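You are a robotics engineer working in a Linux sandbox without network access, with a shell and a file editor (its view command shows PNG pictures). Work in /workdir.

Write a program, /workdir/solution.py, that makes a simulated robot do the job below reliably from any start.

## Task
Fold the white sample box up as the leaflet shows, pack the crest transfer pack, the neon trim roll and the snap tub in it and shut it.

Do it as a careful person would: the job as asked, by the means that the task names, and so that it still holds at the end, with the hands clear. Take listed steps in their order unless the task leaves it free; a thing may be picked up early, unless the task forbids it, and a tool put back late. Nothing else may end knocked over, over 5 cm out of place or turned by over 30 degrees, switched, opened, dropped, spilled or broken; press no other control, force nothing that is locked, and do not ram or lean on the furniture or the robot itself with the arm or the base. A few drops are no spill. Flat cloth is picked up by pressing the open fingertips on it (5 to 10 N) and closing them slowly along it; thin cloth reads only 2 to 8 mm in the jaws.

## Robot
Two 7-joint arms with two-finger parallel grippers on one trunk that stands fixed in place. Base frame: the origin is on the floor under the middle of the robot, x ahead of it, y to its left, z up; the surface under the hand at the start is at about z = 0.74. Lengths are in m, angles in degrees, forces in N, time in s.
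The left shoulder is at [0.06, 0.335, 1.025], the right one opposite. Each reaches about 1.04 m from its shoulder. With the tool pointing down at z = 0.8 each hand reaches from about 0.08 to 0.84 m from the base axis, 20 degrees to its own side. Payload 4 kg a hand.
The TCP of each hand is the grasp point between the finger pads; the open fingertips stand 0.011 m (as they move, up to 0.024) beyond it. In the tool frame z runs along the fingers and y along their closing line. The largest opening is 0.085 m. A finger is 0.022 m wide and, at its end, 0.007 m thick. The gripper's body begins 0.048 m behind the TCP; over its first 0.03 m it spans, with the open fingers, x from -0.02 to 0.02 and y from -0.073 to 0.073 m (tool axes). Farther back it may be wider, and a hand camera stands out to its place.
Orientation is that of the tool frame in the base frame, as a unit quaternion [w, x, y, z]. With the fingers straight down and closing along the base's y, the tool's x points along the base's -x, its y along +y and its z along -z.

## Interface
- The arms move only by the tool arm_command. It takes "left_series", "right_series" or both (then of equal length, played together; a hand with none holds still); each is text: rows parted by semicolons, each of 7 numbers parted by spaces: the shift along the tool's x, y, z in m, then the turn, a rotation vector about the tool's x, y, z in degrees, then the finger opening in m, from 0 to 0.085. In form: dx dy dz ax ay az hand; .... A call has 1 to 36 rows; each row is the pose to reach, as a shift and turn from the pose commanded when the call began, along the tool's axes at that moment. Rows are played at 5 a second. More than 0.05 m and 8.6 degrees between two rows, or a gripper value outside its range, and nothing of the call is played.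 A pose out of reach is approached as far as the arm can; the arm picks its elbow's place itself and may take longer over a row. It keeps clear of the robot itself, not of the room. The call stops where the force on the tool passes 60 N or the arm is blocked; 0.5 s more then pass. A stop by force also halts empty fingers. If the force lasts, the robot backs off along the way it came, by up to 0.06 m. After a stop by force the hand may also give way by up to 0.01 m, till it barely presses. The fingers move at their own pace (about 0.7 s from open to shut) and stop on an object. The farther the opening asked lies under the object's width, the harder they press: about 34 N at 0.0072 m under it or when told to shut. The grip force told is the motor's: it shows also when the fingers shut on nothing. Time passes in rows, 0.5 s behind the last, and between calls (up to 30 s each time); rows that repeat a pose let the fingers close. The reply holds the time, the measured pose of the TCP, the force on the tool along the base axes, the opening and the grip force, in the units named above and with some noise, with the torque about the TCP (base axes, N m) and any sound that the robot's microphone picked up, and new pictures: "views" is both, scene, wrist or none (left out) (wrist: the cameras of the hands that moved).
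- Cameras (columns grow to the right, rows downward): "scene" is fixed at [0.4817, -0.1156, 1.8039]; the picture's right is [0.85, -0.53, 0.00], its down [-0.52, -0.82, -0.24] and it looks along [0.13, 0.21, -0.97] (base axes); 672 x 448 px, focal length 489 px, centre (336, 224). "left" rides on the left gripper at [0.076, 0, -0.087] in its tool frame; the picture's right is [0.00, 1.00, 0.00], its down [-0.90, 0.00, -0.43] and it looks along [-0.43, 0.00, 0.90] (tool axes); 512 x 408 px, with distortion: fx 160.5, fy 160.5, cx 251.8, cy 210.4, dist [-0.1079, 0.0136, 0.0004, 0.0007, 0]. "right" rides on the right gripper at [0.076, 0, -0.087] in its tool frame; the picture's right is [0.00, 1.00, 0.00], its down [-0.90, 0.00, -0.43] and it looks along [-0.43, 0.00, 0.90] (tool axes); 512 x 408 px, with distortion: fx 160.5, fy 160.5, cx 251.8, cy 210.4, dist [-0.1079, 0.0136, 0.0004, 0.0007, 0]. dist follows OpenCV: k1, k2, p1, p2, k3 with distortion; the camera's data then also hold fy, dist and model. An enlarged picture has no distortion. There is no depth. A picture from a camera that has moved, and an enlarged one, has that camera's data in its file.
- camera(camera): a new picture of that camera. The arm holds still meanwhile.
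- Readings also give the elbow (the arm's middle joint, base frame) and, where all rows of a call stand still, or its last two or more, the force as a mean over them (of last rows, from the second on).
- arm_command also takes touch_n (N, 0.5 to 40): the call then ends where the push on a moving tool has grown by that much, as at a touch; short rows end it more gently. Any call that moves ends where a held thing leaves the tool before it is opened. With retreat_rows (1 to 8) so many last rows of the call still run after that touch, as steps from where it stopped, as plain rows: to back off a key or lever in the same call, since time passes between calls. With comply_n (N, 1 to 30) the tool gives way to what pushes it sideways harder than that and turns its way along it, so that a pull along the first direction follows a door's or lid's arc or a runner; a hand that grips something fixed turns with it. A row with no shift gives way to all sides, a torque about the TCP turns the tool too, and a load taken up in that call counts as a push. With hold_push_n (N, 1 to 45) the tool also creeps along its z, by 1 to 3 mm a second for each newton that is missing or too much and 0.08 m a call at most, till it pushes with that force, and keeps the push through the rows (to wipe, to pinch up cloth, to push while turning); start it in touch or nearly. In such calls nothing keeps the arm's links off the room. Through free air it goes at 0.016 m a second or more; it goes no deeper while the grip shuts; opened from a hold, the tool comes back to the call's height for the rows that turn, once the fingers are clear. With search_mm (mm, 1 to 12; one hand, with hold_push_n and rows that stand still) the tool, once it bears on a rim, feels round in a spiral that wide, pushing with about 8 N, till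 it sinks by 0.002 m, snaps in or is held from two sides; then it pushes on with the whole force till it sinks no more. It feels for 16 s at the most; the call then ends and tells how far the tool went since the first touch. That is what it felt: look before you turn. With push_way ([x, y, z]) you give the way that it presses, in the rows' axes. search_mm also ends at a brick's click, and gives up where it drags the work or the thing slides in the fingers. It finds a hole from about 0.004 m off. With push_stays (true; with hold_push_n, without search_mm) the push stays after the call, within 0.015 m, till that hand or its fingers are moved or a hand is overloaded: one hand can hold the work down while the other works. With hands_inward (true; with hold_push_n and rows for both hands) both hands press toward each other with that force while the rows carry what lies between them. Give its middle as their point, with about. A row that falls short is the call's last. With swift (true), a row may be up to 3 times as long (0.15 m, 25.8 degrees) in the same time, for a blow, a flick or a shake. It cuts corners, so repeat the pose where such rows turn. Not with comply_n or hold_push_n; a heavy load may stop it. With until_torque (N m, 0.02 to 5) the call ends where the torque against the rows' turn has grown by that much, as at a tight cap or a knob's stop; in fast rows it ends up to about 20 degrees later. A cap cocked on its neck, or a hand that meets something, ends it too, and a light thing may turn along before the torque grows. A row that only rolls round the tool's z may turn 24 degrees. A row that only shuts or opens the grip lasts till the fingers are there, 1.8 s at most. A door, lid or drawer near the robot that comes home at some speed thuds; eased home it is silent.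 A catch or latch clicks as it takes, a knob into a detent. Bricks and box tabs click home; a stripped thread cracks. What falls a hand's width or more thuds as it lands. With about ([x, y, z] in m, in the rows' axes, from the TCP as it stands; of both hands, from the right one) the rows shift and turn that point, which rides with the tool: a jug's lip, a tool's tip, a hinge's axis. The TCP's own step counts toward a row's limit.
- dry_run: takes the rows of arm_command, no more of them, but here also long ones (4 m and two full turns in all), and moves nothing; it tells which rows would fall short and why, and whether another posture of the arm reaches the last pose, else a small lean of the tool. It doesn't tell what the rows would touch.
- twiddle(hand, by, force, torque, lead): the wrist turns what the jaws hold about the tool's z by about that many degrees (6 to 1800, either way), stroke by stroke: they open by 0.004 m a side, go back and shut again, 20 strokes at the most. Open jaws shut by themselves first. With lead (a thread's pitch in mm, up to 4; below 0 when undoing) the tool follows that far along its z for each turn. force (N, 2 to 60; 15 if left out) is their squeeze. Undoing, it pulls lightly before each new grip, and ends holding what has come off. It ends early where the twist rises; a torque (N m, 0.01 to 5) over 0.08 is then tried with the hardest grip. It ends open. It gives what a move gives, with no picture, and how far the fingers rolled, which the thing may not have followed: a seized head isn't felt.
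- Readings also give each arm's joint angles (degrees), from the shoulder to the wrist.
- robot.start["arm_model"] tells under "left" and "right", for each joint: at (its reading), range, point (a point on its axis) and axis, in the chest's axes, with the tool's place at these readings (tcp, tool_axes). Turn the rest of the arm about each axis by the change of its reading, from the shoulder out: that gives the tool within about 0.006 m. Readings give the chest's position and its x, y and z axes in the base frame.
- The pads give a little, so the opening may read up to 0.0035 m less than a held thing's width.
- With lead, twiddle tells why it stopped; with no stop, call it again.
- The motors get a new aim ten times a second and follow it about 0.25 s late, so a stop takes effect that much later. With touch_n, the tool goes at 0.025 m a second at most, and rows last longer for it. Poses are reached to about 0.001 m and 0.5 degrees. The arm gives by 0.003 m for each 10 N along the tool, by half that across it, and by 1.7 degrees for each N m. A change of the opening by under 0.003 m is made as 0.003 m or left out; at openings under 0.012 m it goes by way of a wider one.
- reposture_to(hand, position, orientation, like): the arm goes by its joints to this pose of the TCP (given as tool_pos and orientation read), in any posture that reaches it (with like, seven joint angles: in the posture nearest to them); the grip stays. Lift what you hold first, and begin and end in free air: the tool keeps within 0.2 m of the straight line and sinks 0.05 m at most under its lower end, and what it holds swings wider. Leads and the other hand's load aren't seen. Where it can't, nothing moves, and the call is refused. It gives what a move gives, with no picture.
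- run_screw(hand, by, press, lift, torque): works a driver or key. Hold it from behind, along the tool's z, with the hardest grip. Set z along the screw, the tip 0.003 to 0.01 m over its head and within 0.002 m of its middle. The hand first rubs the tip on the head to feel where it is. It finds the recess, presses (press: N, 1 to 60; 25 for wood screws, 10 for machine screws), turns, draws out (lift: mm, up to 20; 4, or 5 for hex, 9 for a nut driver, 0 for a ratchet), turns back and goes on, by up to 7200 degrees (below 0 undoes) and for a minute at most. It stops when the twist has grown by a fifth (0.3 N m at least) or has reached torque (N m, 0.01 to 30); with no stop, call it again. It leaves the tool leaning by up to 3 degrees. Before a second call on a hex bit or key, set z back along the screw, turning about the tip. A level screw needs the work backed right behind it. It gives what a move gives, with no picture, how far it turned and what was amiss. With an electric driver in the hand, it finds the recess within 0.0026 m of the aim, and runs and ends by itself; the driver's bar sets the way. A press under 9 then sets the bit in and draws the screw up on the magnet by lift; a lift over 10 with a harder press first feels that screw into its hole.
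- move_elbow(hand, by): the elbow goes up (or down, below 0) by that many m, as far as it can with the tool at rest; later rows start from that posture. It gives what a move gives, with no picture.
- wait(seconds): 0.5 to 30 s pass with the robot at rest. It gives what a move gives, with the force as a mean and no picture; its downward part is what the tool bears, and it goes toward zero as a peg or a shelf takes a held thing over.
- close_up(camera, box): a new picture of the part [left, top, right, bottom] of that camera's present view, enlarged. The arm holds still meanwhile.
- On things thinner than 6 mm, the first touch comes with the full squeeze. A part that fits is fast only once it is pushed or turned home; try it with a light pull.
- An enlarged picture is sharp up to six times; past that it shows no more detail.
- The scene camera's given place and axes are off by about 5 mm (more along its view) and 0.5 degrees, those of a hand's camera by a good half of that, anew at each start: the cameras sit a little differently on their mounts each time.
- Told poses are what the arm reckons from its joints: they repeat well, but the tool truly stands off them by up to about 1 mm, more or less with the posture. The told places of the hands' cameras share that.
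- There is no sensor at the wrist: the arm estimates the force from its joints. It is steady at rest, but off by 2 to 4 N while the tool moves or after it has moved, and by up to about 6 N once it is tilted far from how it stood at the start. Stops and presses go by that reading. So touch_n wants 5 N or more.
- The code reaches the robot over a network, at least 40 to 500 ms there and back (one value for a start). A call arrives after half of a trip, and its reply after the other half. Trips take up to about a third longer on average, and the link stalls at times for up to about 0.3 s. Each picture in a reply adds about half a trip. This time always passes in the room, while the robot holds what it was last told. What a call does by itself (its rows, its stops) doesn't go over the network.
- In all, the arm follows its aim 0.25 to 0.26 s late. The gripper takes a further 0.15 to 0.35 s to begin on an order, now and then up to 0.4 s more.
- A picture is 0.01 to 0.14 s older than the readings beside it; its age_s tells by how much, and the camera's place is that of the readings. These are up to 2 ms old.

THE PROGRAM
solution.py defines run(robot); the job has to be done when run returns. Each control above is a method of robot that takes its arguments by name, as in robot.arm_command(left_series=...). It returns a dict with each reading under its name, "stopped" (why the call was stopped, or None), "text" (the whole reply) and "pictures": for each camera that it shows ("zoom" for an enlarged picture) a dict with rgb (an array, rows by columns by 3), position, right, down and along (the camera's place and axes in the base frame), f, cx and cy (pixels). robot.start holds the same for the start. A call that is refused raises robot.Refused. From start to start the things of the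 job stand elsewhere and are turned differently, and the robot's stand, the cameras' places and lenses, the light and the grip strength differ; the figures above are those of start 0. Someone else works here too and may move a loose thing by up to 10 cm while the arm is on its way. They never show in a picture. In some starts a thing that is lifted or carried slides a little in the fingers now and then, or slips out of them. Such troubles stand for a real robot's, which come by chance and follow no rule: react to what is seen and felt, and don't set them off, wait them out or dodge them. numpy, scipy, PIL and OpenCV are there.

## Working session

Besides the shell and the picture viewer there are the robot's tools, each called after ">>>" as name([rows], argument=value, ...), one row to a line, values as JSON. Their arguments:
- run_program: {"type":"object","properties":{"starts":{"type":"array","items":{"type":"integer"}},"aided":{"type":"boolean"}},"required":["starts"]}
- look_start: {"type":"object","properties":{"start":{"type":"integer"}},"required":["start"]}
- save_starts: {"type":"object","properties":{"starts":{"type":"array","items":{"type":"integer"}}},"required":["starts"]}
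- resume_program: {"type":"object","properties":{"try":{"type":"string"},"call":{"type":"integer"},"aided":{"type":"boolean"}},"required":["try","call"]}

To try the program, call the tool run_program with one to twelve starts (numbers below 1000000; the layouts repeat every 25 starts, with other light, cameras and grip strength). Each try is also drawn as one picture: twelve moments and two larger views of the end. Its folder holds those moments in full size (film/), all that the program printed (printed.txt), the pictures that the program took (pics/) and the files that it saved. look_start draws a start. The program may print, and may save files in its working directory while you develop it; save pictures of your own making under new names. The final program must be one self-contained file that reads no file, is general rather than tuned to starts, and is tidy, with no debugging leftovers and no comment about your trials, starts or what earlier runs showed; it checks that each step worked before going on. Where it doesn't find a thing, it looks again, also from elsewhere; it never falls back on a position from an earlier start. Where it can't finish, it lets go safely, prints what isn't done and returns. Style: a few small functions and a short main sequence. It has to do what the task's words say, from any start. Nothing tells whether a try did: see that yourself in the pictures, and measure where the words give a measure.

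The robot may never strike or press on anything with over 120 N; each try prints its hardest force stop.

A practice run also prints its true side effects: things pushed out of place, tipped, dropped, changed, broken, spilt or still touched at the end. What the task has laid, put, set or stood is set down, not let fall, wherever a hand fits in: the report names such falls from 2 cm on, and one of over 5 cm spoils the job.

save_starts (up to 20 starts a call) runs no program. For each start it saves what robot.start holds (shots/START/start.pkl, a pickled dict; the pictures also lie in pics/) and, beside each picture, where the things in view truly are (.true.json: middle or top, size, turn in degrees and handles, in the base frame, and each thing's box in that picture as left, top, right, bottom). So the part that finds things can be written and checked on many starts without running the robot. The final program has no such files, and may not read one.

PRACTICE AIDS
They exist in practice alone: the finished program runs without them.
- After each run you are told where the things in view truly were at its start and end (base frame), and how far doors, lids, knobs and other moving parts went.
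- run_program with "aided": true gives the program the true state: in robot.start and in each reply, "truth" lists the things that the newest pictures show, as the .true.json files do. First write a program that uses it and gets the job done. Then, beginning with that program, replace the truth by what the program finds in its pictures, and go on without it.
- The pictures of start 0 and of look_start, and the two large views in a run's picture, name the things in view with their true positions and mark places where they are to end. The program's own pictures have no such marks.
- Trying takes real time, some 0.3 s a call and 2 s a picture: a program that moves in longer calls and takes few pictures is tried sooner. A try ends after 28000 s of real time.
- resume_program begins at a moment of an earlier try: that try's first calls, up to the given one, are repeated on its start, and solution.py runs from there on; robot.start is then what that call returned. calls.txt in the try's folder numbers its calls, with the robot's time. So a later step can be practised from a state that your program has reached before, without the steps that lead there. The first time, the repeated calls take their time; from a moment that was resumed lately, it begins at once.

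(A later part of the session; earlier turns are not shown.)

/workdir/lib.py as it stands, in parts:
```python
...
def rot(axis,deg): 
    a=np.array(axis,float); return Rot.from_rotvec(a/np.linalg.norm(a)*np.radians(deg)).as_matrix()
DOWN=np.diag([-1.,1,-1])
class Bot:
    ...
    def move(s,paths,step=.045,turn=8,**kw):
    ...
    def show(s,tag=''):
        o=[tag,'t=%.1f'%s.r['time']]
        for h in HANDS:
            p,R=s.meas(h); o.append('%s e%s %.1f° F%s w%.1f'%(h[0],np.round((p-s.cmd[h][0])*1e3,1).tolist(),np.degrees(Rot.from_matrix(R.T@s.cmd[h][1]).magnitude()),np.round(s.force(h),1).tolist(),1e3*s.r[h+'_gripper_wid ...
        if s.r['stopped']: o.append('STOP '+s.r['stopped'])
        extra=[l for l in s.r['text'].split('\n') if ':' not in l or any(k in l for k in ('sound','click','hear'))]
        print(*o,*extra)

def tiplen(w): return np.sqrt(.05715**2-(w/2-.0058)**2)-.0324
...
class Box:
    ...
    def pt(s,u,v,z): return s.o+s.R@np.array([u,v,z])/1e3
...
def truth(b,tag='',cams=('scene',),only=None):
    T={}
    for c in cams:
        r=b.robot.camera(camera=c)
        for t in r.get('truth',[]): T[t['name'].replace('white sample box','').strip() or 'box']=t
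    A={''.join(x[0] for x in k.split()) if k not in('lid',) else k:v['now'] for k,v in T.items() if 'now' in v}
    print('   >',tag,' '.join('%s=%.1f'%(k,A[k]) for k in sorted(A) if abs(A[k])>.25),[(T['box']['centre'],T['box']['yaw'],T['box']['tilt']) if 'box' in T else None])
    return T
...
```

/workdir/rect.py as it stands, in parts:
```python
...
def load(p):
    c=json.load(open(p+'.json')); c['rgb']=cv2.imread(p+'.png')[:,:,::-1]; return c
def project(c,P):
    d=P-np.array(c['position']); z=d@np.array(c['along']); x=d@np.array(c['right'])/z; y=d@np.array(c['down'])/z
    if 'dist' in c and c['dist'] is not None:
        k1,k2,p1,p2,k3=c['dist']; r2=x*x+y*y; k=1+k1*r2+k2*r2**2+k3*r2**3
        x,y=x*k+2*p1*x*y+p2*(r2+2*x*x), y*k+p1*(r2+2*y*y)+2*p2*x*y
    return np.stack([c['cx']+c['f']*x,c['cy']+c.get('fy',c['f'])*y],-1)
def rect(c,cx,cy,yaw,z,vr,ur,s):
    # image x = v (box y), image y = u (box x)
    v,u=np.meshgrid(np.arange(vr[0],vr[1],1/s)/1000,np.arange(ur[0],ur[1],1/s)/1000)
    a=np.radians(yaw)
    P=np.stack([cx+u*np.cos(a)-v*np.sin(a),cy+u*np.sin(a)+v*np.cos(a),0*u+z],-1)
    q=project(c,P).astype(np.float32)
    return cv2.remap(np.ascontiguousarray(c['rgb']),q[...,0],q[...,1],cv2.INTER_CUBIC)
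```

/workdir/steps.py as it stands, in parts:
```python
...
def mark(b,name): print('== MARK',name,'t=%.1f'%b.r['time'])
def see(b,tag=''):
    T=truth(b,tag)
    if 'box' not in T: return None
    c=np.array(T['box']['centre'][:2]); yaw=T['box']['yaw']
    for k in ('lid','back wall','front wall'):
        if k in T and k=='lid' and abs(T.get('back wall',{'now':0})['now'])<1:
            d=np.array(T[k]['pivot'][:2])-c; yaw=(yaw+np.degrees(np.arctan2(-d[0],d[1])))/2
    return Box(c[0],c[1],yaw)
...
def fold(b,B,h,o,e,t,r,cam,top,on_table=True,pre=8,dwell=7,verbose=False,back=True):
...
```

View /workdir/runs/017_start13/pics/096_scene.png

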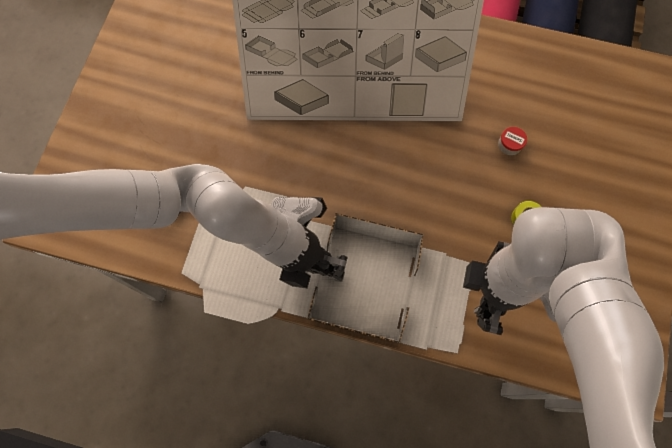

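View /workdir/start0/pics/000_scene.png

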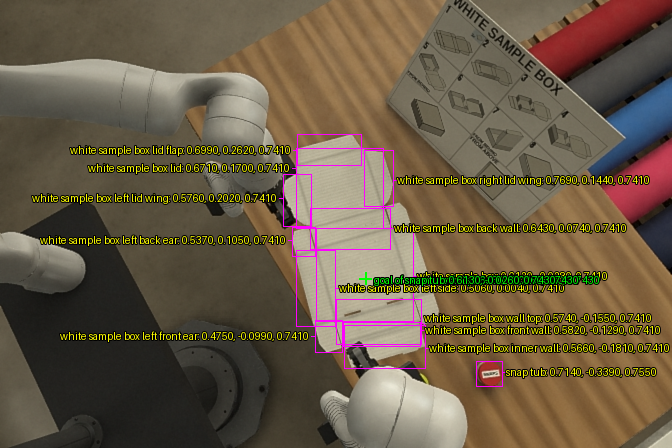

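```bash
cd /workdir; cat runs/017_start13/printed.txt | cut -c1-250; cat rect.py; cat kin.py; cat montage.py
```

```text
   >   [([0.571, -0.055, 0.742], 6.0, 0)]
   > slid  [([0.558, -0.06, 0.742], 2.0, 0)]
   > slid  [([0.556, -0.06, 0.742], 1.0, 0)]
   > slid  [([0.554, -0.06, 0.742], 1.0, 0)]
== MARK placed t=54.3
hold t=57.4 l e[1.1, -2.4, 20.1] 1.1° F[-7.7, 6.9, 35.3] w0.0 r e[-0.2, 0.6, 0.3] 0.3° F[-0.7, 0.3, -0.3] w0.0
   >   [([0.555, -0.061, 0.741], 1.0, 0)]
over t=78.7 l e[1.6, -3.9, 20.3] 1.5° F[-5.7, 4.1, 34.2] w0.0 r e[3.4, 0.5, 6.8] 0.7° F[4.8, -0.5, 8.9] w40.3
   > held rbe=-16.1 rfe=-16.1 rs=141.9 [([0.555, -0.063, 0.741], 0.0, 0)]
   > far rbe=-3.5 rfe=-3.6 rs=83.7 [([0.555, -0.063, 0.741], 0.0, 0)]
over t=102.3 l e[5.8, -4.2, 20.2] 1.8° F[0.1, 1.3, 30.8] w0.0 r e[-0.6, 0.2, 3.6] 0.2° F[-5.5, -0.3, 10.4] w40.3
   > held lbe=-23.5 lfe=-23.5 ls=144.6 rbe=-3.5 rfe=-3.6 rs=83.6 [([0.56, -0.063, 0.741], 1.0, 0)]
   > near lbe=-9.7 lfe=-9.7 ls=85.3 rbe=-3.5 rfe=-3.6 rs=83.6 [([0.56, -0.063, 0.741], 1.0, 0)]
== MARK sides t=104.8
ear t=118.4 l e[5.9, -4.3, 20.2] 1.8° F[0.1, 1.2, 31.1] w0.0 r e[-0.0, 0.3, -0.2] 0.1° F[-2.3, -0.5, 0.7] w0.0
   > held lbe=-9.7 lfe=-9.7 ls=85.3 rbe=-3.5 rfe=147.0 rs=80.2 [([0.56, -0.063, 0.741], 1.0, 0)]
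ear t=133.6 l e[6.0, -4.4, 20.2] 1.8° F[0.2, 1.1, 31.2] w0.0 r e[0.3, 0.1, -0.6] 0.3° F[0.7, -2.1, -0.5] w0.0
   > held lbe=-9.7 lfe=147.0 ls=83.7 rbe=-3.5 rfe=86.8 rs=80.2 [([0.56, -0.063, 0.741], 1.0, 0)]
   > front ears lbe=-9.7 lfe=87.0 ls=82.7 rbe=-3.5 rfe=86.8 rs=80.2 [([0.56, -0.063, 0.741], 1.0, 0)]
== MARK front ears t=136.0
hold t=143.2 l e[-0.3, -0.3, -0.3] 0.5° F[2.5, 0.1, 0.8] w0.0 r e[1.3, 0.8, 10.4] 0.6° F[-4.8, -1.8, 20.1] w0.0
ear t=156.8 l e[0.9, -0.3, -0.1] 0.2° F[0.0, 0.1, 0.6] w0.0 r e[1.5, 0.9, 10.4] 0.6° F[-4.4, -1.7, 20.0] w0.0
   > held lbe=-9.7 lfe=87.0 ls=82.7 rbe=151.6 rfe=86.8 rs=77.5 [([0.559, -0.062, 0.741], 1.0, 0)]
ear t=172.0 l e[0.9, -0.5, -0.1] 0.1° F[2.9, 1.1, 0.5] w0.0 r e[1.7, 1.1, 10.4] 0.6° F[-4.0, -1.5, 19.8] w0.0
   > held lbe=151.4 lfe=87.0 ls=82.6 rbe=90.0 rfe=86.8 rs=77.4 [([0.559, -0.062, 0.741], 1.0, 0)]
   > back ears lbe=89.7 lfe=87.0 ls=82.3 rbe=90.0 rfe=86.8 rs=77.4 [([0.559, -0.062, 0.741], 1.0, 0)]
hold t=184.6 l e[2.1, -1.8, 20.2] 1.3° F[-8.6, 8.5, 36.6] w0.0 r e[-0.5, 0.7, 0.2] 0.2° F[-0.7, 0.4, -0.7] w39.9
   >  lbe=89.7 lfe=86.9 ls=82.3 rbe=90.0 rfe=86.8 rs=77.4 [([0.56, -0.064, 0.741], 1.0, 0)]
== MARK ears t=184.6
import json,cv2,numpy as np
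def load(p):
    c=json.load(open(p+'.json')); c['rgb']=cv2.imread(p+'.png')[:,:,::-1]; return c
def project(c,P):
    d=P-np.array(c['position']); z=d@np.array(c['along']); x=d@np.array(c['right'])/z; y=d@np.array(c['down'])/z
    if 'dist' in c and c['dist'] is not None:
        k1,k2,p1,p2,k3=c['dist']; r2=x*x+y*y; k=1+k1*r2+k2*r2**2+k3*r2**3
        x,y=x*k+2*p1*x*y+p2*(r2+2*x*x), y*k+p1*(r2+2*y*y)+2*p2*x*y
    return np.stack([c['cx']+c['f']*x,c['cy']+c.get('fy',c['f'])*y],-1)
def rect(c,cx,cy,yaw,z,vr,ur,s):
    # image x = v (box y), image y = u (box x)
    v,u=np.meshgrid(np.arange(vr[0],vr[1],1/s)/1000,np.arange(ur[0],ur[1],1/s)/1000)
    a=np.radians(yaw)
    P=np.stack([cx+u*np.cos(a)-v*np.sin(a),cy+u*np.sin(a)+v*np.cos(a),0*u+z],-1)
    q=project(c,P).astype(np.float32)
    return cv2.remap(np.ascontiguousarray(c['rgb']),q[...,0],q[...,1],cv2.INTER_CUBIC)
import numpy as np, pickle
from scipy.spatial.transform import Rotation as Rot
class Kin:
    def __init__(s,m,chest=(0,0,1.0248)):
        s.at=np.radians(m['at']); s.lim=np.radians(m['range']); s.pt=np.array(m['point'])+chest
        s.ax=np.array(m['axis']); s.ax/=np.linalg.norm(s.ax,axis=1)[:,None]
        s.tcp=np.array(m['tcp'])+chest; s.R=Rot.from_matrix(np.array(m['tool_axes']).T).as_matrix()
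    def fk(s,q):
        R=np.eye(3); t=np.zeros(3); P=[];A=[]
        for i in range(7):
            p=R@s.pt[i]+t; a=R@s.ax[i]; P.append(p);A.append(a)
            Ri=Rot.from_rotvec(a*(q[i]-s.at[i])).as_matrix(); R=Ri@R; t=Ri@(t-p)+p
        return R@s.tcp+t,R@s.R,np.array(P),np.array(A)
    def ik(s,p,R,q,n=60):
        q=q.copy()
        for _ in range(n):
            pp,RR,P,A=s.fk(q); e=np.r_[p-pp,.3*Rot.from_matrix(R@RR.T).as_rotvec()]
            if np.linalg.norm(e)<2e-4: break
            J=np.r_[np.cross(A,pp-P).T,.3*A.T]
            dq=J.T@np.linalg.solve(J@J.T+1e-4*np.eye(6),e)
            q=np.clip(q+dq*min(1,.2/np.abs(dq).max()),s.lim[:,0],s.lim[:,1])
        return q,np.linalg.norm(e)
def kins(start=0):
    d=pickle.load(open(f'/workdir/shots/{start}/start.pkl','rb'))
    return {h:Kin(d['arm_model'][h]) for h in ('left','right')}
import sys, cv2, numpy as np
def montage(files, out, cols=3, scale=1.0, labels=None):
    ims=[cv2.imread(f) if isinstance(f,str) else f for f in files]
    h=max(i.shape[0] for i in ims); w=max(i.shape[1] for i in ims)
    rows=(len(ims)+cols-1)//cols
    M=np.zeros((rows*h,cols*w,3),np.uint8)
    for k,i in enumerate(ims):
        i=i.copy()
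        lab=labels[k] if labels else (files[k] if isinstance(files[k],str) else str(k))
        cv2.putText(i,lab[-34:],(4,16),0,0.55,(0,255,255),1)
        M[(k//cols)*h:(k//cols)*h+i.shape[0],(k%cols)*w:(k%cols)*w+i.shape[1]]=i
    if scale!=1: M=cv2.resize(M,None,fx=scale,fy=scale,interpolation=cv2.INTER_AREA if scale<1 else cv2.INTER_CUBIC)
    cv2.imwrite(out,M)
if __name__=='__main__':
    montage(sys.argv[4:],sys.argv[1],int(sys.argv[2]),float(sys.argv[3]))
```

```bash
cd /workdir; cat >> steps.py <<'EOF'
def snap(b,h,box=None):
    if box is None: b.robot.camera(camera=h)
    else: b.robot.close_up(camera=h,box=box)
def scene_zoom(b,B,c=(0,0,25),half=70):
    import rect
    cam=b.robot.start['pictures'].get('scene') if b.robot.start.get('pictures') else None
    if cam is None: cam=b.robot.camera(camera='scene')['pictures']['scene']
    q=rect.project(cam,B.pt(*c))
    b.robot.close_up(camera='scene',box=[int(q[0]-half*1.5),int(q[1]-half),int(q[0]+half*1.5),int(q[1]+half)])
def jaw(B,v_in,z,w,u=0,lv=0):
    """y along v; reference: pad corner of the +v finger"""
    R=B.R@rot([-1,0,0],lv)@rot(Z,180)@DOWN
    sg=np.sign((B.R@V)@R[:,1])
    return B.pt(u,v_in,z)-R@np.array([0,sg*w/2e3,tiplen(w/1e3)]),R,w/1e3
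EOF
cat > solution.py <<'EOF'
import os,sys
sys.path.insert(0,'/workdir')
from steps import *
def run(robot):
    b=Bot(robot,'017')
    B=see(b)
    h='right'
    fold(b,B,h,(0,-81.6,0),-V,U,101.4,-90,90,pre=5,verbose=True)
    B=see(b,'lifted'); scene_zoom(b,B)
    mark(b,'front lifted')
    w=34
    J=lambda v,z,w=w: jaw(B,v,z,w)
    b.move({h:[J(-190,120),J(-190,45),J(-165,45),J(-140,60),J(-115,75),J(-94,82)]},step=.02); b.show('up'); truth(b); snap(b,h)
    for v,z in ((-80,82),(-68,76),(-58,66),(-51,52),(-50,40),(-50,26),(-50,14)):
        b.move({h:[J(v,z)]},step=.008); b.show('%d %d'%(v,z)); truth(b)
    snap(b,h); scene_zoom(b,B)
    mark(b,'rolled')
    for w in (28,22,16,11,6):
        b.move({h:[J(-84+max(w,10)-(0 if w>10 else 1),14,w)]*3}); b.show('w%d'%w); truth(b)
    print(b.r['text'])
    snap(b,h)
    b.move({h:[jaw(B,-78+15,14,30)]*4+[jaw(B,-78+15,90,30)]}); truth(b,'end'); snap(b,h); scene_zoom(b,B)
EOF
```

```text
(no output)
```

>>> resume_program(try="017_start13", call=76, aided=true)

```text
start 13: the program ran to its end; ended at 237 s after 43 calls; force stops 0; side effects: sample box is still touched; picture: runs/018_start13/film.png
truly, at the start (base frame, m): white sample box middle [0.614, -0.073, 0.741], turned 20.0 degrees; crest transfer pack middle [0.612, 0.337, 0.751], turned 166.0 degrees; white sample box inside top [0.614, -0.071, 0.743], turned 20.0 degrees; neon trim roll middle [0.753, -0.322, 0.752], turned 47.0 degrees; snap tub middle [0.895, -0.268, 0.755], turned -104.0 degrees; white sample box left front ear middle [0.548, -0.212, 0.741], turned to -0.0 degrees (shut 90.0, open 0.0); white sample box inner wall middle [0.67, -0.223, 0.741], turned to 0.0 degrees (shut 90.0, open 0.0); white sample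 box wall top middle [0.66, -0.198, 0.741], turned to -0.0 degrees (shut 90.0, open 0.0); white sample box front wall middle [0.651, -0.172, 0.741], turned to -0.0 degrees (shut 90.0, open 0.0); white sample box lid middle [0.543, 0.121, 0.741], turned to -0.0 degrees (shut 90.0, open 0.0); white sample box lid flap middle [0.51, 0.211, 0.741], turned to 0.0 degrees (shut 90.0, open 0.0); white sample box left lid wing middle [0.448, 0.089, 0.741], turned to 0.0 degrees (shut 90.0, open 0.0); white sample box left side middle [0.511, -0.111, 0.741], turned to 0.0 degrees (shut 90.0, open 0.0); white sample box right lid wing middle [0.636, 0.158, 0.741], turned to 0.0 degrees (shut 90.0, open 0.0); white sample box back wall middle [0.578, 0.026, 0.741], turned to -0.0 degrees (shut 90.0, open 0.0); white sample box left back ear middle [0.474, -0.012, 0.741], turned to 0.0 degrees (shut 90.0, open 0.0)
truly, at the end (base frame, m): white sample box middle [0.563, -0.066, 0.741], turned 0.0 degrees; crest transfer pack middle [0.612, 0.337, 0.751], turned 166.0 degrees; white sample box inside top [0.563, -0.064, 0.743], turned 0.0 degrees; neon trim roll middle [0.753, -0.322, 0.752], turned 47.0 degrees; snap tub middle [0.895, -0.268, 0.755], turned -104.0 degrees; white sample box back wall middle [0.563, 0.04, 0.742], turned to 0.0 degrees (shut 90.0, open 0.0); white sample box inner wall middle [0.563, -0.153, 0.797], turned to 45.6 degrees (shut 90.0, open 0.0); white sample box left back ear middle [0.501, 0.013, 0.767], turned to 89.7 degrees (shut 90.0, open 0.0); white sample box right back ear middle [0.625, 0.013, 0.768], turned to 90.0 degrees (shut 90.0, open 0.0); white sample box wall top middle [0.563, -0.175, 0.783], turned to 55.2 degrees (shut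 90.0, open 0.0); white sample box front wall middle [0.563, -0.162, 0.761], turned to 52.3 degrees (shut 90.0, open 0.0); white sample box left front ear middle [0.504, -0.145, 0.768], turned to 87.0 degrees (shut 90.0, open 0.0); white sample box left side middle [0.475, -0.066, 0.766], turned to 85.8 degrees (shut 90.0, open 0.0); white sample box right front ear middle [0.623, -0.145, 0.768], turned to 86.8 degrees (shut 90.0, open 0.0); white sample box right side middle [0.652, -0.065, 0.766], turned to 84.1 degrees (shut 90.0, open 0.0); white sample box lid middle [0.562, 0.141, 0.742], turned to -0.0 degrees (shut 90.0, open 0.0)
truly, parts that move: white sample box left front ear turns from 90 (shut) to 0 (open) degrees: -0 at the start, -23.5 to 147.2 on the way, 87 at the end; white sample box inner wall turns from 90 (shut) to 0 (open) degrees: 0 at the start, 0 to 84.7 on the way, 45.6 at the end; white sample box wall top turns from 90 (shut) to 0 (open) degrees: -0 at the start, -0 to 96.9 on the way, 55.2 at the end; white sample box front wall turns from 90 (shut) to 0 (open) degrees: -0 at the start, -0 to 92.8 on the way, 52.3 at the end; white sample box lid turns from 90 (shut) to 0 (open) degrees: -0 at the start, -0 to -0 on the way, -0 at the end; white sample box lid flap turns from 90 (shut) to 0 (open) degrees: 0 at the start, 0 to 0 on the way, 0 at the end; white sample box left lid wing turns from 90 (shut) to 0 (open) degrees: 0 at the start, 0 to 0.1 on the way, 0.1 at the end; white sample box left side turns from 90 (shut) to 0 (open) degrees: 0 at the start, -0.1 to 144.6 on the way, 85.8 at the end
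7 lfe=101.7 ls=91.6 rbe=90.0 rfe=101.9 rs=91.7 wt=84.6 [([0.562, -0.065, 0.741], 0.0, 0)]
-50 14 t=222.8 l e[4.7, -3.2, 20.4] 1.7° F[-4.2, 5.1, 34.3] w0.0 r e[0.2, 1.0, 1.5] 0.3° F[1.1, 1.8, 1.0] w34.7
   >  fw=87.8 iw=48.2 lbe=89.7 lfe=89.4 ls=89.2 rbe=90.0 rfe=89.4 rs=89.2 wt=91.1 [([0.562, -0.065, 0.741], 0.0, 0)]
== MARK rolled t=222.8
w28 t=225.7 l e[4.9, -3.4, 20.4] 1.7° F[-4.1, 5.1, 34.4] w0.0 r e[0.4, 0.1, 0.4] 0.5° F[1.5, 1.1, 0.0] w29.0
   >  fw=88.7 iw=52.8 lbe=89.7 lfe=89.5 ls=90.0 rbe=90.0 rfe=89.5 rs=90.0 wt=96.9 [([0.562, -0.065, 0.741], 0.0, 0)]
w22 t=227.4 l e[4.9, -3.4, 20.4] 1.7° F[-3.9, 5.1, 34.4] w0.0 r e[0.2, -0.2, 0.1] 0.5° F[1.6, 1.7, 2.0] w22.4
   >  fw=88.7 iw=62.1 lbe=89.7 lfe=89.5 ls=90.0 rbe=90.0 rfe=89.5 rs=90.0 wt=96.8 [([0.562, -0.065, 0.741], 0.0, 0)]
w16 t=229.6 l e[5.0, -3.5, 20.4] 1.7° F[-3.8, 5.0, 34.2] w0.0 r e[0.1, 2.4, 0.1] 0.7° F[0.8, 3.5, 0.7] w21.5
   >  fw=88.7 iw=67.2 lbe=89.7 lfe=89.5 ls=89.9 rbe=90.0 rfe=89.5 rs=89.8 wt=93.2 [([0.563, -0.065, 0.741], 0.0, 0)]
w11 t=231.3 l e[5.0, -3.6, 20.4] 1.7° F[-3.6, 4.7, 34.0] w0.0 r e[0.1, 3.4, 0.6] 0.9° F[0.5, 5.0, 1.3] w18.8
   >  fw=88.6 iw=81.4 lbe=89.7 lfe=89.5 ls=89.5 rbe=90.0 rfe=89.5 rs=89.5 wt=83.7 [([0.563, -0.065, 0.741], 0.0, 0)]
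w6 t=233.0 l e[5.2, -3.5, 20.2] 1.7° F[-3.4, 4.4, 34.1] w0.0 r e[0.2, 2.5, 0.7] 0.9° F[0.5, 4.9, 1.4] w18.2
   >  fw=88.6 iw=84.2 lbe=89.7 lfe=89.5 ls=89.5 rbe=90.0 rfe=89.5 rs=89.4 wt=81.9 [([0.563, -0.065, 0.741], 0.0, 0)]
time: 233.0
left_tool_pos: [0.5632, -0.0083, 0.7644]
left_orientation: [0.271, 0.963, 0.006, 0.01]
left_contact_force: [-3.4, 4.4, 34.1]
left_mean force: [-3.52, 4.47, 34.09]
left_ft_torque: [-0.22, 0.43, -0.22]
left_gripper_width: 0.0
left_grip_force: 24.8
left_joint angles: [-3.9, 62.2, -42.6, 88.3, 15.7, 27.0, -29.7]
left_elbow: [0.4291, 0.3619, 1.2249]
right_tool_pos: [0.5625, -0.1405, 0.7794]
right_orientation: [-0.008, 1.0, 0.002, 0.0]
right_contact_force: [0.5, 4.9, 1.4]
right_mean force: [0.54, 5.02, 1.25]
right_ft_torque: [0.08, 0.03, -0.05]
right_gripper_width: 0.0182
right_grip_force: 22.9
right_joint angles: [7.7, 50.1, -21.4, 86.1, 21.2, 47.6, -36.2]
right_elbow: [0.3791, -0.2929, 1.2971]
right joints allow a turn about the tool's z of: [200.0, -240.0]
chest position: [-0.0007, 0.0002, 1.0249]
chest axes: [[1.0, 0.0, 0.0007], [0.0, 1.0, -0.0001], [-0.0007, 0.0001, 1.0]]
   > end fw=52.3 iw=45.6 lbe=89.7 lfe=87.0 ls=85.8 rbe=90.0 rfe=86.8 rs=84.1 wt=55.2 [([0.563, -0.066, 0.741], 0.0, 0)]
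```

```bash
cd /workdir; head -26 runs/018_start13/printed.txt | cut -c1-200; ls runs/018_start13/pics | grep -v scene | grep png; python montage.py view/m0.png 3 0.8 $(ls runs/018_start13/pics/*.png | grep -v scene)
```

```text
   >  lbe=89.7 lfe=86.9 ls=82.3 rbe=90.0 rfe=86.8 rs=77.4 [([0.56, -0.064, 0.741], 1.0, 0)]
up t=201.2 l e[3.6, -2.5, 20.2] 1.5° F[-6.0, 6.8, 35.5] w0.0 r e[-0.4, 0.3, 0.7] 0.4° F[-1.4, -3.0, 0.5] w39.9
   >  fw=82.8 iw=6.2 lbe=89.7 lfe=88.2 ls=82.3 rbe=90.0 rfe=87.6 rs=77.4 wt=10.7 [([0.561, -0.064, 0.741], 0.0, 0)]
   > lifted fw=40.0 iw=1.4 lbe=89.7 lfe=87.0 ls=82.3 rbe=90.0 rfe=86.8 rs=77.4 wt=5.0 [([0.562, -0.065, 0.741], 0.0, 0)]
== MARK front lifted t=204.8
up t=211.0 l e[4.3, -3.0, 20.3] 1.5° F[-4.9, 5.8, 34.8] w0.0 r e[-0.3, 0.2, -0.1] 0.3° F[-0.3, -2.5, -0.3] w33.7
   >  fw=86.2 iw=3.6 lbe=89.7 lfe=88.9 ls=82.3 rbe=90.0 rfe=88.6 rs=77.4 wt=8.1 [([0.562, -0.065, 0.741], 0.0, 0)]
-80 82 t=212.9 l e[4.4, -3.0, 20.3] 1.5° F[-4.7, 5.7, 34.7] w0.0 r e[0.5, -1.3, 0.4] 0.2° F[-0.3, -3.2, 1.2] w33.7
   >  fw=91.0 iw=7.1 lbe=89.7 lfe=94.3 ls=82.2 rbe=90.0 rfe=92.5 rs=77.4 wt=12.1 [([0.562, -0.065, 0.741], 0.0, 0)]
-68 76 t=214.6 l e[4.4, -3.0, 20.3] 1.5° F[-4.5, 5.6, 34.5] w0.0 r e[-0.0, 0.3, 1.3] 0.3° F[-0.7, -2.6, 3.3] w34.0
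   >  fw=92.8 iw=12.8 lbe=89.7 lfe=110.1 ls=81.9 rbe=90.0 rfe=101.9 rs=77.3 wt=20.9 [([0.562, -0.065, 0.741], 0.0, 0)]
-58 66 t=216.1 l e[4.5, -3.2, 20.4] 1.6° F[-4.4, 5.5, 34.5] w0.0 r e[0.1, 0.9, 3.1] 0.4° F[0.0, -1.9, 6.6] w34.3
   >  fw=92.7 iw=13.3 lbe=89.7 lfe=110.2 ls=81.9 rbe=90.0 rfe=101.6 rs=77.3 wt=38.3 [([0.562, -0.065, 0.741], 0.0, 0)]
-51 52 t=217.6 l e[4.5, -3.2, 20.4] 1.6° F[-4.3, 5.3, 34.2] w0.0 r e[0.0, 2.1, 4.5] 0.7° F[-0.6, 1.2, 8.0] w35.3
   >  fw=92.1 iw=14.1 lbe=89.7 lfe=106.4 ls=82.3 rbe=90.0 rfe=106.3 rs=82.4 wt=61.0 [([0.562, -0.065, 0.741], 0.0, 0)]
-50 40 t=219.1 l e[4.6, -3.2, 20.4] 1.7° F[-4.0, 5.2, 33.9] w0.0 r e[0.2, 1.8, 6.7] 0.5° F[-1.4, 0.0, 13.1] w36.0
   >  fw=91.1 iw=13.4 lbe=89.7 lfe=105.5 ls=88.8 rbe=90.0 rfe=105.5 rs=88.8 wt=80.6 [([0.562, -0.065, 0.741], 0.0, 0)]
-50 26 t=220.6 l e[4.6, -3.2, 20.4] 1.7° F[-3.7, 5.0, 33.8] w0.0 r e[0.4, 1.8, 12.0] 0.5° F[-6.1, -1.7, 23.1] w38.9
   >  fw=90.9 iw=26.2 lbe=89.7 lfe=101.7 ls=91.6 rbe=90.0 rfe=101.9 rs=91.7 wt=84.6 [([0.562, -0.065, 0.741], 0.0, 0)]
-50 14 t=222.8 l e[4.7, -3.2, 20.4] 1.7° F[-4.2, 5.1, 34.3] w0.0 r e[0.2, 1.0, 1.5] 0.3° F[1.1, 1.8, 1.0] w34.7
   >  fw=87.8 iw=48.2 lbe=89.7 lfe=89.4 ls=89.2 rbe=90.0 rfe=89.4 rs=89.2 wt=91.1 [([0.562, -0.065, 0.741], 0.0, 0)]
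== MARK rolled t=222.8
w28 t=225.7 l e[4.9, -3.4, 20.4] 1.7° F[-4.1, 5.1, 34.4] w0.0 r e[0.4, 0.1, 0.4] 0.5° F[1.5, 1.1, 0.0] w29.0
   >  fw=88.7 iw=52.8 lbe=89.7 lfe=89.5 ls=90.0 rbe=90.0 rfe=89.5 rs=90.0 wt=96.9 [([0.562, -0.065, 0.741], 0.0, 0)]
w22 t=227.4 l e[4.9, -3.4, 20.4] 1.7° F[-3.9, 5.1, 34.4] w0.0 r e[0.2, -0.2, 0.1] 0.5° F[1.6, 1.7, 2.0] w22.4
   >  fw=88.7 iw=62.1 lbe=89.7 lfe=89.5 ls=90.0 rbe=90.0 rfe=89.5 rs=90.0 wt=96.8 [([0.562, -0.065, 0.741], 0.0, 0)]
112_zoom.png
115_right.png
130_right.png
131_zoom.png
142_right.png
145_right.png
146_zoom.png
```

View /workdir/view/m0.png

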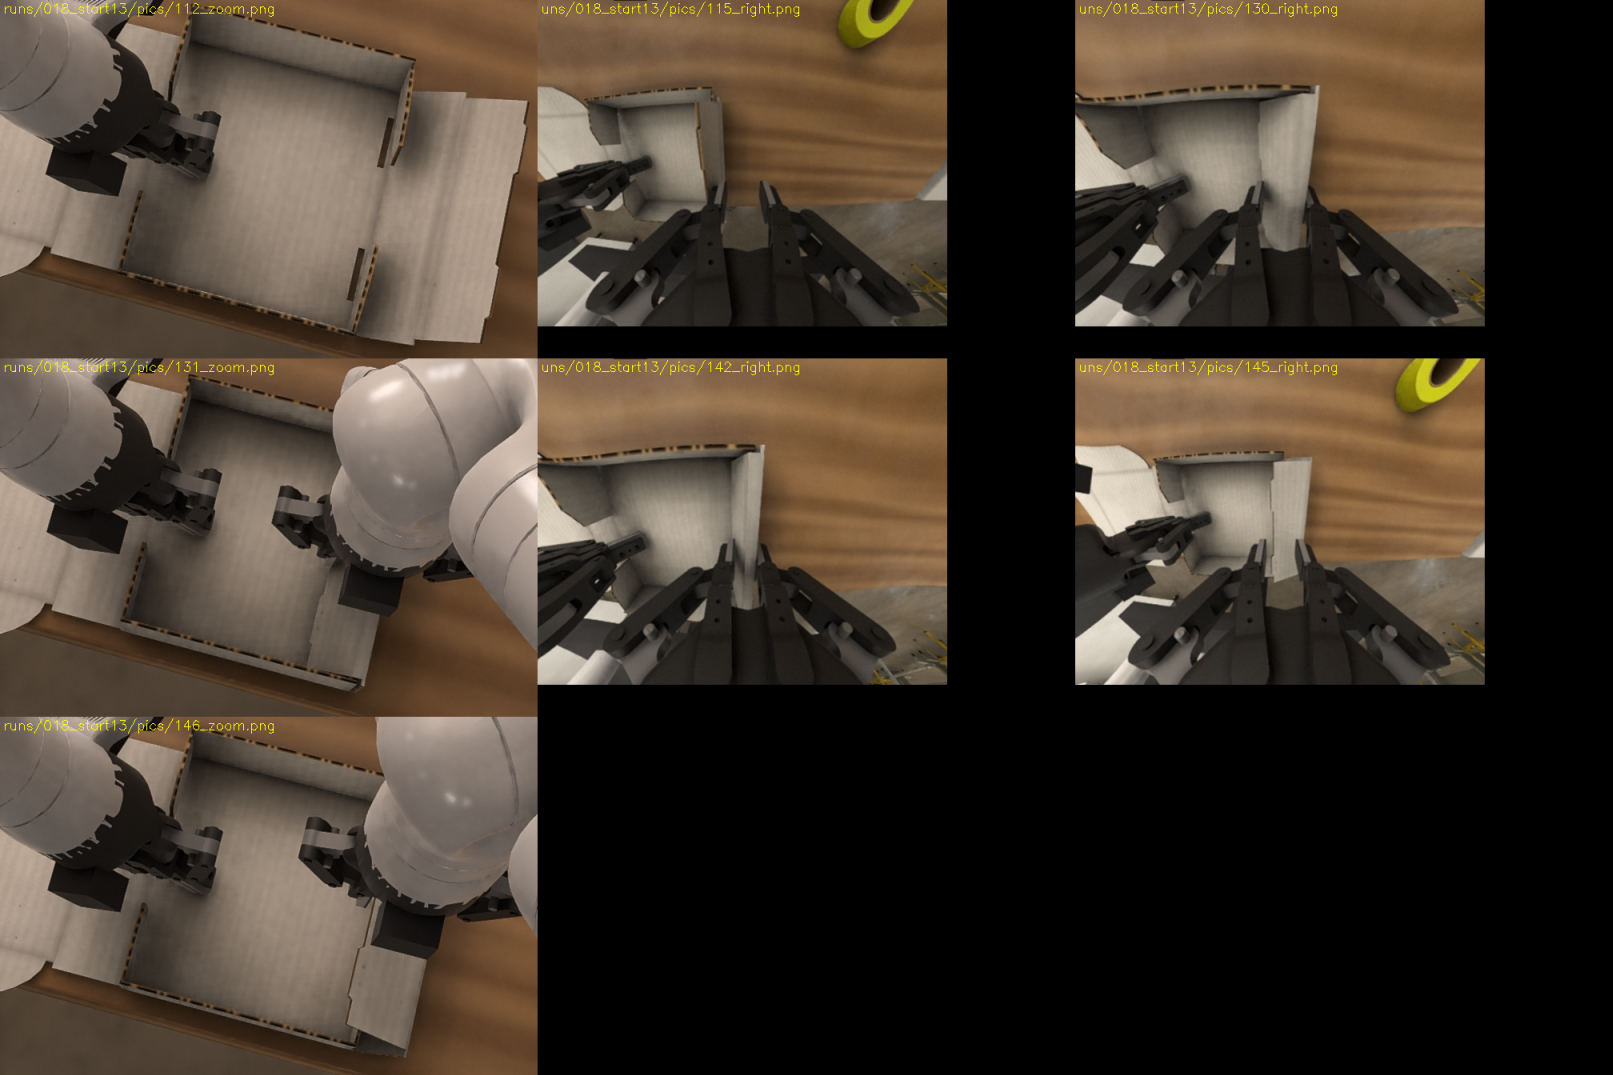

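```bash
cd /workdir; grep -n "22[0-9]\.\|204\.[0-9]" runs/018_start13/calls.txt | head -20; python - <<'EOF'
import pickle
for s in range(20):
    d=pickle.load(open(f'shots/{s}/start.pkl','rb'))
    if s==0: print([k for k in d]); print(d['text'][-1500:])
EOF
```

```text
83:83 204.8 s arm_command
99:99 220.6 s arm_command
100:100 220.8 s camera
101:101 222.8 s arm_command
102:102 223.0 s camera
103:103 223.4 s camera
104:104 223.8 s close_up
105:105 225.7 s arm_command
106:106 226.0 s camera
107:107 227.4 s arm_command
108:108 227.6 s camera
109:109 229.6 s arm_command
110:110 229.8 s camera
['stopped', 'text', 'time', 'left_tool_pos', 'left_orientation', 'left_contact_force', 'left_ft_torque', 'left_gripper_width', 'left_grip_force', 'left_joint angles', 'left_elbow', 'right_tool_pos', 'right_orientation', 'right_contact_force', 'right_ft_torque', 'right_gripper_width', 'right_grip_force', 'right_joint angles', 'right_elbow', 'chest position', 'chest axes', 'pictures', 'arm_model']
time: 0.0
left_tool_pos: [0.5206, 0.1562, 0.9721]
left_orientation: [0.0, 0.0, 1.0, 0.0]
left_contact_force: [0.0, 0.0, 0.0]
left_ft_torque: [0.0, 0.0, 0.0]
left_gripper_width: 0.0852
left_grip_force: 0.0
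left_joint angles: [-1.8, 33.3, -37.6, 82.0, 20.7, 71.7, 142.3]
left_elbow: [0.288, 0.3441, 1.3789]
right_tool_pos: [0.5016, -0.209, 1.0289]
right_orientation: [0.0, 0.0, 1.0, 0.0]
right_contact_force: [0.0, 0.0, 0.0]
right_ft_torque: [0.0, 0.0, 0.0]
right_gripper_width: 0.0852
right_grip_force: 0.1
right_joint angles: [-17.9, 31.0, -55.2, 81.6, 25.4, 80.4, 142.5]
right_elbow: [0.2591, -0.4029, 1.3881]
chest position: [-0.0, 0.0001, 1.0248]
chest axes: [[1.0, 0.0, 0.0], [0.0, 1.0, 0.0], [0.0, 0.0, 1.0]]
```

```bash
cd /workdir; cat >> steps.py <<'EOF'
def pinch(B,vc,z,w,wreal,u=0,lv=0):
    R=B.R@rot([-1,0,0],lv)@rot(Z,180)@DOWN
    return B.pt(u,vc,z)-R@np.array([0,0,tiplen(wreal/1e3)]),R,w/1e3
def sounds(b):
    for l in b.r['text'].split('\n'):
        if any(k in l.lower() for k in ('sound','click','hear','thud','mic')): print('      SOUND',l)
EOF
cat > solution.py <<'EOF'
import os,sys
sys.path.insert(0,'/workdir')
from steps import *
def run(robot):
    b=Bot(robot,'018')
    B=see(b)
    h='right'
    def go(tag,*a,**k):
        b.move({h:[pinch(B,*a,**k)]*3}); b.show(tag); sounds(b); truth(b); print('grip',b.r[h+'_grip_force'])
    go('low',-67,5,34,34)
    go('w24',-72,5,24,24)
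    go('w0',-75,5,0,18)
    go('push',-80,5,0,16)
    go('push',-84,5,0,16)
    go('lift',-80,8,0,14)
    go('lift',-80,11,0,14)
    go('down',-80,5,0,14)
    go('roll',-80,6,0,14,lv=-6)
    go('roll',-80,6,0,14,lv=6)
    go('roll',-80,6,0,14,lv=-6)
    snap(b,h)
    b.move({h:[jaw(B,-78+15,14,30)]*4+[jaw(B,-78+15,90,30)]}); truth(b,'end'); snap(b,h)
EOF
```

```text
(no output)
```

>>> resume_program(try="018_start13", call=102, aided=true)

```text
start 13: the program ran to its end; ended at 246 s after 27 calls; force stops 0; side effects: sample box is still touched; picture: runs/019_start13/film.png
truly, at the start (base frame, m): white sample box middle [0.614, -0.073, 0.741], turned 20.0 degrees; crest transfer pack middle [0.612, 0.337, 0.751], turned 166.0 degrees; white sample box inside top [0.614, -0.071, 0.743], turned 20.0 degrees; neon trim roll middle [0.753, -0.322, 0.752], turned 47.0 degrees; snap tub middle [0.895, -0.268, 0.755], turned -104.0 degrees; white sample box left front ear middle [0.548, -0.212, 0.741], turned to -0.0 degrees (shut 90.0, open 0.0); white sample box inner wall middle [0.67, -0.223, 0.741], turned to 0.0 degrees (shut 90.0, open 0.0); white sample box wall top middle [0.66, -0.198, 0.741], turned to -0.0 degrees (shut 90.0, open 0.0); white sample box front wall middle [0.651, -0.172, 0.741], turned to -0.0 degrees (shut 90.0, open 0.0); white sample box lid middle [0.543, 0.121, 0.741], turned to -0.0 degrees (shut 90.0, open 0.0); white sample box lid flap middle [0.51, 0.211, 0.741], turned to 0.0 degrees (shut 90.0, open 0.0); white sample box left lid wing middle [0.448, 0.089, 0.741], turned to 0.0 degrees (shut 90.0, open 0.0); white sample box left side middle [0.511, -0.111, 0.741], turned to 0.0 degrees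 (shut 90.0, open 0.0); white sample box right lid wing middle [0.636, 0.158, 0.741], turned to 0.0 degrees (shut 90.0, open 0.0); white sample box back wall middle [0.578, 0.026, 0.741], turned to -0.0 degrees (shut 90.0, open 0.0); white sample box left back ear middle [0.474, -0.012, 0.741], turned to 0.0 degrees (shut 90.0, open 0.0)
truly, at the end (base frame, m): white sample box middle [0.563, -0.067, 0.741], turned 0.0 degrees; white sample box inside top [0.563, -0.065, 0.743], turned 0.0 degrees; neon trim roll middle [0.753, -0.322, 0.752], turned 47.0 degrees; snap tub middle [0.895, -0.268, 0.755], turned -104.0 degrees; white sample box back wall middle [0.563, 0.039, 0.741], turned to 0.0 degrees (shut 90.0, open 0.0); white sample box left back ear middle [0.503, 0.012, 0.766], turned to 89.6 degrees (shut 90.0, open 0.0); white sample box right back ear middle [0.623, 0.011, 0.766], turned to 89.9 degrees (shut 90.0, open 0.0); white sample box wall top middle [0.562, -0.145, 0.79], turned to 76.0 degrees (shut 90.0, open 0.0); white sample box inner wall middle [0.562, -0.141, 0.767], turned to 102.9 degrees (shut 90.0, open 0.0); white sample box front wall middle [0.562, -0.148, 0.766], turned to 89.6 degrees (shut 90.0, open 0.0); white sample box left side middle [0.475, -0.066, 0.766], turned to 88.6 degrees (shut 90.0, open 0.0); white sample box right side middle [0.65, -0.067, 0.766], turned to 88.6 degrees (shut 90.0, open 0.0); white sample box right front ear middle [0.62, -0.145, 0.766], turned to 89.6 degrees (shut 90.0, open 0.0); white sample box left front ear middle [0.504, -0.145, 0.766], turned to 89.6 degrees (shut 90.0, open 0.0); white sample box lid middle [0.564, 0.14, 0.741], turned to -0.0 degrees (shut 90.0, open 0.0); white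 sample box left lid wing middle [0.463, 0.143, 0.742], turned to 0.1 degrees (shut 90.0, open 0.0)
truly, parts that move: white sample box left front ear turns from 90 (shut) to 0 (open) degrees: -0 at the start, -0 to 110.2 on the way, 89.6 at the end; white sample box inner wall turns from 90 (shut) to 0 (open) degrees: 0 at the start, 0 to 107.8 on the way, 102.9 at the end; white sample box wall top turns from 90 (shut) to 0 (open) degrees: -0 at the start, -0 to 96.6 on the way, 76 at the end; white sample box front wall turns from 90 (shut) to 0 (open) degrees: -0 at the start, -0 to 92.8 on the way, 89.6 at the end; white sample box lid turns from 90 (shut) to 0 (open) degrees: -0 at the start, -0.3 to -0 on the way, -0 at the end; white sample box lid flap turns from 90 (shut) to 0 (open) degrees: 0 at the start, 0 to 0 on the way, 0 at the end; white sample box left lid wing turns from 90 (shut) to 0 (open) degrees: 0 at the start, 0 to 0.1 on the way, 0.1 at the end; white sample box left side turns from 90 (shut) to 0 (open) degrees: 0 at the start, 0 to 91.6 on the way, 88.6 at the end
 0.3° F[0.9, 0.7, -0.2] w26.1
   >  bw=0.3 fw=88.7 iw=62.9 lbe=89.7 lfe=89.5 ls=90.0 rbe=90.0 rfe=89.5 rs=90.0 wt=96.3 [([0.563, -0.067, 0.742], 0.0, 0)]
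grip 12.9
w0 t=228.9 l e[6.2, -2.5, 22.1] 1.8° F[0.6, 2.8, 4.9] w0.0 r e[0.9, -3.3, 0.4] 0.2° F[0.1, -1.3, 0.6] w9.2
   >  fw=89.9 iw=107.6 lbe=89.6 lfe=89.6 ls=88.5 rbe=89.9 rfe=89.6 rs=88.5 wt=72.6 [([0.563, -0.064, 0.741], 0.0, 0)]
grip 18.1
push t=230.6 l e[6.1, -3.6, 21.6] 1.8° F[0.9, 1.0, 4.6] w0.0 r e[0.3, 0.9, 0.5] 0.3° F[-0.3, 4.1, -0.2] w9.2
   >  fw=89.9 iw=107.5 lbe=89.6 lfe=89.6 ls=88.5 rbe=89.9 rfe=89.6 rs=88.5 wt=72.7 [([0.563, -0.065, 0.741], 0.0, 0)]
grip 22.4
push t=232.3 l e[5.7, -4.8, 21.7] 2.0° F[1.5, -0.4, 3.9] w0.0 r e[0.2, 1.9, 0.3] 0.2° F[-2.2, 5.9, -0.4] w9.2
   >  fw=89.9 iw=107.4 lbe=89.6 lfe=89.6 ls=88.5 rbe=89.9 rfe=89.6 rs=88.5 wt=72.8 [([0.563, -0.068, 0.741], 0.0, 0)]
grip 22.5
lift t=233.9 l e[6.1, -3.7, 22.0] 1.9° F[1.2, 1.5, 5.4] w0.0 r e[0.6, -0.5, -0.5] 0.4° F[-0.4, -0.6, -3.6] w9.2
   >  bw=0.8 fw=89.8 iw=107.5 lbe=89.6 lfe=89.6 ls=88.5 rbe=89.9 rfe=89.6 rs=88.5 wt=72.7 [([0.563, -0.067, 0.743], 0.0, 1)]
grip 22.7
lift t=235.6 l e[5.9, -3.6, 22.4] 1.9° F[0.9, 1.6, 5.8] w0.0 r e[0.3, -0.2, -1.4] 0.7° F[0.3, 1.3, -4.4] w9.6
   >  bw=1.6 fw=89.8 iw=107.7 lbe=89.6 lfe=89.6 ls=88.5 rbe=89.9 rfe=89.6 rs=88.5 wt=72.5 [([0.563, -0.067, 0.744], 0.0, 2)]
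grip 22.3
down t=237.3 l e[6.3, -3.2, 21.5] 1.8° F[1.4, 2.0, 4.7] w0.0 r e[0.8, -0.4, 0.2] 0.3° F[0.5, -2.2, 1.8] w9.2
   >  fw=89.9 iw=106.8 lbe=89.6 lfe=89.6 ls=88.5 rbe=89.9 rfe=89.6 rs=88.5 wt=73.5 [([0.563, -0.066, 0.741], 0.0, 0)]
grip 22.1
roll t=239.2 l e[6.3, -4.0, 23.7] 2.1° F[1.4, 1.9, 7.3] w0.0 r e[0.0, 0.5, -0.4] 1.6° F[-0.9, 1.5, -2.4] w11.2
   >  bw=-1.3 fw=89.8 iw=107.7 lbe=89.6 lfe=89.6 lid=-0.3 ls=88.5 rbe=89.9 rfe=89.6 rs=88.5 wt=72.4 [([0.563, -0.067, 0.743], 0.0, 1)]
grip 27.7
roll t=241.1 l e[6.8, -2.6, 22.4] 1.9° F[2.0, 2.0, 6.3] w0.0 r e[2.0, -0.7, 3.7] 1.6° F[-1.3, -5.3, 2.6] w10.6
   >  bw=1.6 fw=90.5 iw=104.2 lbe=89.6 lfe=90.0 ls=88.7 rbe=89.9 rfe=90.0 rs=88.7 wt=76.1 [([0.564, -0.066, 0.744], 0.0, 2)]
grip 25.1
roll t=243.0 l e[6.4, -4.3, 24.0] 2.0° F[1.0, 1.0, 8.2] w0.0 r e[0.8, 0.2, -0.4] 1.7° F[1.6, 3.1, -3.9] w11.2
   >  bw=-1.2 fw=89.7 iw=105.3 lbe=89.6 lfe=89.6 lid=-0.3 ls=88.6 rbe=89.9 rfe=89.6 rs=88.6 wt=74.9 [([0.563, -0.068, 0.743], 0.0, 1)]
grip 26.9
   > end fw=89.6 iw=102.9 lbe=89.6 lfe=89.6 ls=88.6 rbe=89.9 rfe=89.6 rs=88.6 wt=76.0 [([0.563, -0.067, 0.741], 0.0, 0)]
```

```bash
cd /workdir; cat runs/019_start13/printed.txt | cut -c1-200
```

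```text
   >  fw=88.8 iw=49.6 lbe=89.7 lfe=90.1 ls=89.7 rbe=90.0 rfe=90.2 rs=89.8 wt=94.7 [([0.562, -0.065, 0.741], 0.0, 0)]
low t=225.2 l e[5.2, -3.1, 21.7] 1.8° F[-1.0, 2.8, 3.9] w0.0 r e[0.0, 0.0, 0.0] 0.0° F[0.0, 0.4, -0.2] w34.7 STOP stopped in row 3 (right hand): the held thing left the tool; the commanded pose is now
   >  fw=88.8 iw=50.0 lbe=89.7 lfe=89.7 ls=90.0 rbe=90.0 rfe=89.8 rs=90.0 wt=96.6 [([0.563, -0.065, 0.741], 0.0, 0)]
grip 2.4
w24 t=226.9 l e[5.7, -3.8, 21.8] 1.9° F[-0.2, 1.8, 4.7] w0.0 r e[0.6, -0.8, 0.1] 0.3° F[0.9, 0.7, -0.2] w26.1
   >  bw=0.3 fw=88.7 iw=62.9 lbe=89.7 lfe=89.5 ls=90.0 rbe=90.0 rfe=89.5 rs=90.0 wt=96.3 [([0.563, -0.067, 0.742], 0.0, 0)]
grip 12.9
w0 t=228.9 l e[6.2, -2.5, 22.1] 1.8° F[0.6, 2.8, 4.9] w0.0 r e[0.9, -3.3, 0.4] 0.2° F[0.1, -1.3, 0.6] w9.2
   >  fw=89.9 iw=107.6 lbe=89.6 lfe=89.6 ls=88.5 rbe=89.9 rfe=89.6 rs=88.5 wt=72.6 [([0.563, -0.064, 0.741], 0.0, 0)]
grip 18.1
push t=230.6 l e[6.1, -3.6, 21.6] 1.8° F[0.9, 1.0, 4.6] w0.0 r e[0.3, 0.9, 0.5] 0.3° F[-0.3, 4.1, -0.2] w9.2
   >  fw=89.9 iw=107.5 lbe=89.6 lfe=89.6 ls=88.5 rbe=89.9 rfe=89.6 rs=88.5 wt=72.7 [([0.563, -0.065, 0.741], 0.0, 0)]
grip 22.4
push t=232.3 l e[5.7, -4.8, 21.7] 2.0° F[1.5, -0.4, 3.9] w0.0 r e[0.2, 1.9, 0.3] 0.2° F[-2.2, 5.9, -0.4] w9.2
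   >  fw=89.9 iw=107.4 lbe=89.6 lfe=89.6 ls=88.5 rbe=89.9 rfe=89.6 rs=88.5 wt=72.8 [([0.563, -0.068, 0.741], 0.0, 0)]
grip 22.5
lift t=233.9 l e[6.1, -3.7, 22.0] 1.9° F[1.2, 1.5, 5.4] w0.0 r e[0.6, -0.5, -0.5] 0.4° F[-0.4, -0.6, -3.6] w9.2
   >  bw=0.8 fw=89.8 iw=107.5 lbe=89.6 lfe=89.6 ls=88.5 rbe=89.9 rfe=89.6 rs=88.5 wt=72.7 [([0.563, -0.067, 0.743], 0.0, 1)]
grip 22.7
lift t=235.6 l e[5.9, -3.6, 22.4] 1.9° F[0.9, 1.6, 5.8] w0.0 r e[0.3, -0.2, -1.4] 0.7° F[0.3, 1.3, -4.4] w9.6
   >  bw=1.6 fw=89.8 iw=107.7 lbe=89.6 lfe=89.6 ls=88.5 rbe=89.9 rfe=89.6 rs=88.5 wt=72.5 [([0.563, -0.067, 0.744], 0.0, 2)]
grip 22.3
down t=237.3 l e[6.3, -3.2, 21.5] 1.8° F[1.4, 2.0, 4.7] w0.0 r e[0.8, -0.4, 0.2] 0.3° F[0.5, -2.2, 1.8] w9.2
   >  fw=89.9 iw=106.8 lbe=89.6 lfe=89.6 ls=88.5 rbe=89.9 rfe=89.6 rs=88.5 wt=73.5 [([0.563, -0.066, 0.741], 0.0, 0)]
grip 22.1
roll t=239.2 l e[6.3, -4.0, 23.7] 2.1° F[1.4, 1.9, 7.3] w0.0 r e[0.0, 0.5, -0.4] 1.6° F[-0.9, 1.5, -2.4] w11.2
   >  bw=-1.3 fw=89.8 iw=107.7 lbe=89.6 lfe=89.6 lid=-0.3 ls=88.5 rbe=89.9 rfe=89.6 rs=88.5 wt=72.4 [([0.563, -0.067, 0.743], 0.0, 1)]
grip 27.7
roll t=241.1 l e[6.8, -2.6, 22.4] 1.9° F[2.0, 2.0, 6.3] w0.0 r e[2.0, -0.7, 3.7] 1.6° F[-1.3, -5.3, 2.6] w10.6
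   >  bw=1.6 fw=90.5 iw=104.2 lbe=89.6 lfe=90.0 ls=88.7 rbe=89.9 rfe=90.0 rs=88.7 wt=76.1 [([0.564, -0.066, 0.744], 0.0, 2)]
grip 25.1
roll t=243.0 l e[6.4, -4.3, 24.0] 2.0° F[1.0, 1.0, 8.2] w0.0 r e[0.8, 0.2, -0.4] 1.7° F[1.6, 3.1, -3.9] w11.2
   >  bw=-1.2 fw=89.7 iw=105.3 lbe=89.6 lfe=89.6 lid=-0.3 ls=88.6 rbe=89.9 rfe=89.6 rs=88.6 wt=74.9 [([0.563, -0.068, 0.743], 0.0, 1)]
grip 26.9
   > end fw=89.6 iw=102.9 lbe=89.6 lfe=89.6 ls=88.6 rbe=89.9 rfe=89.6 rs=88.6 wt=76.0 [([0.563, -0.067, 0.741], 0.0, 0)]
```

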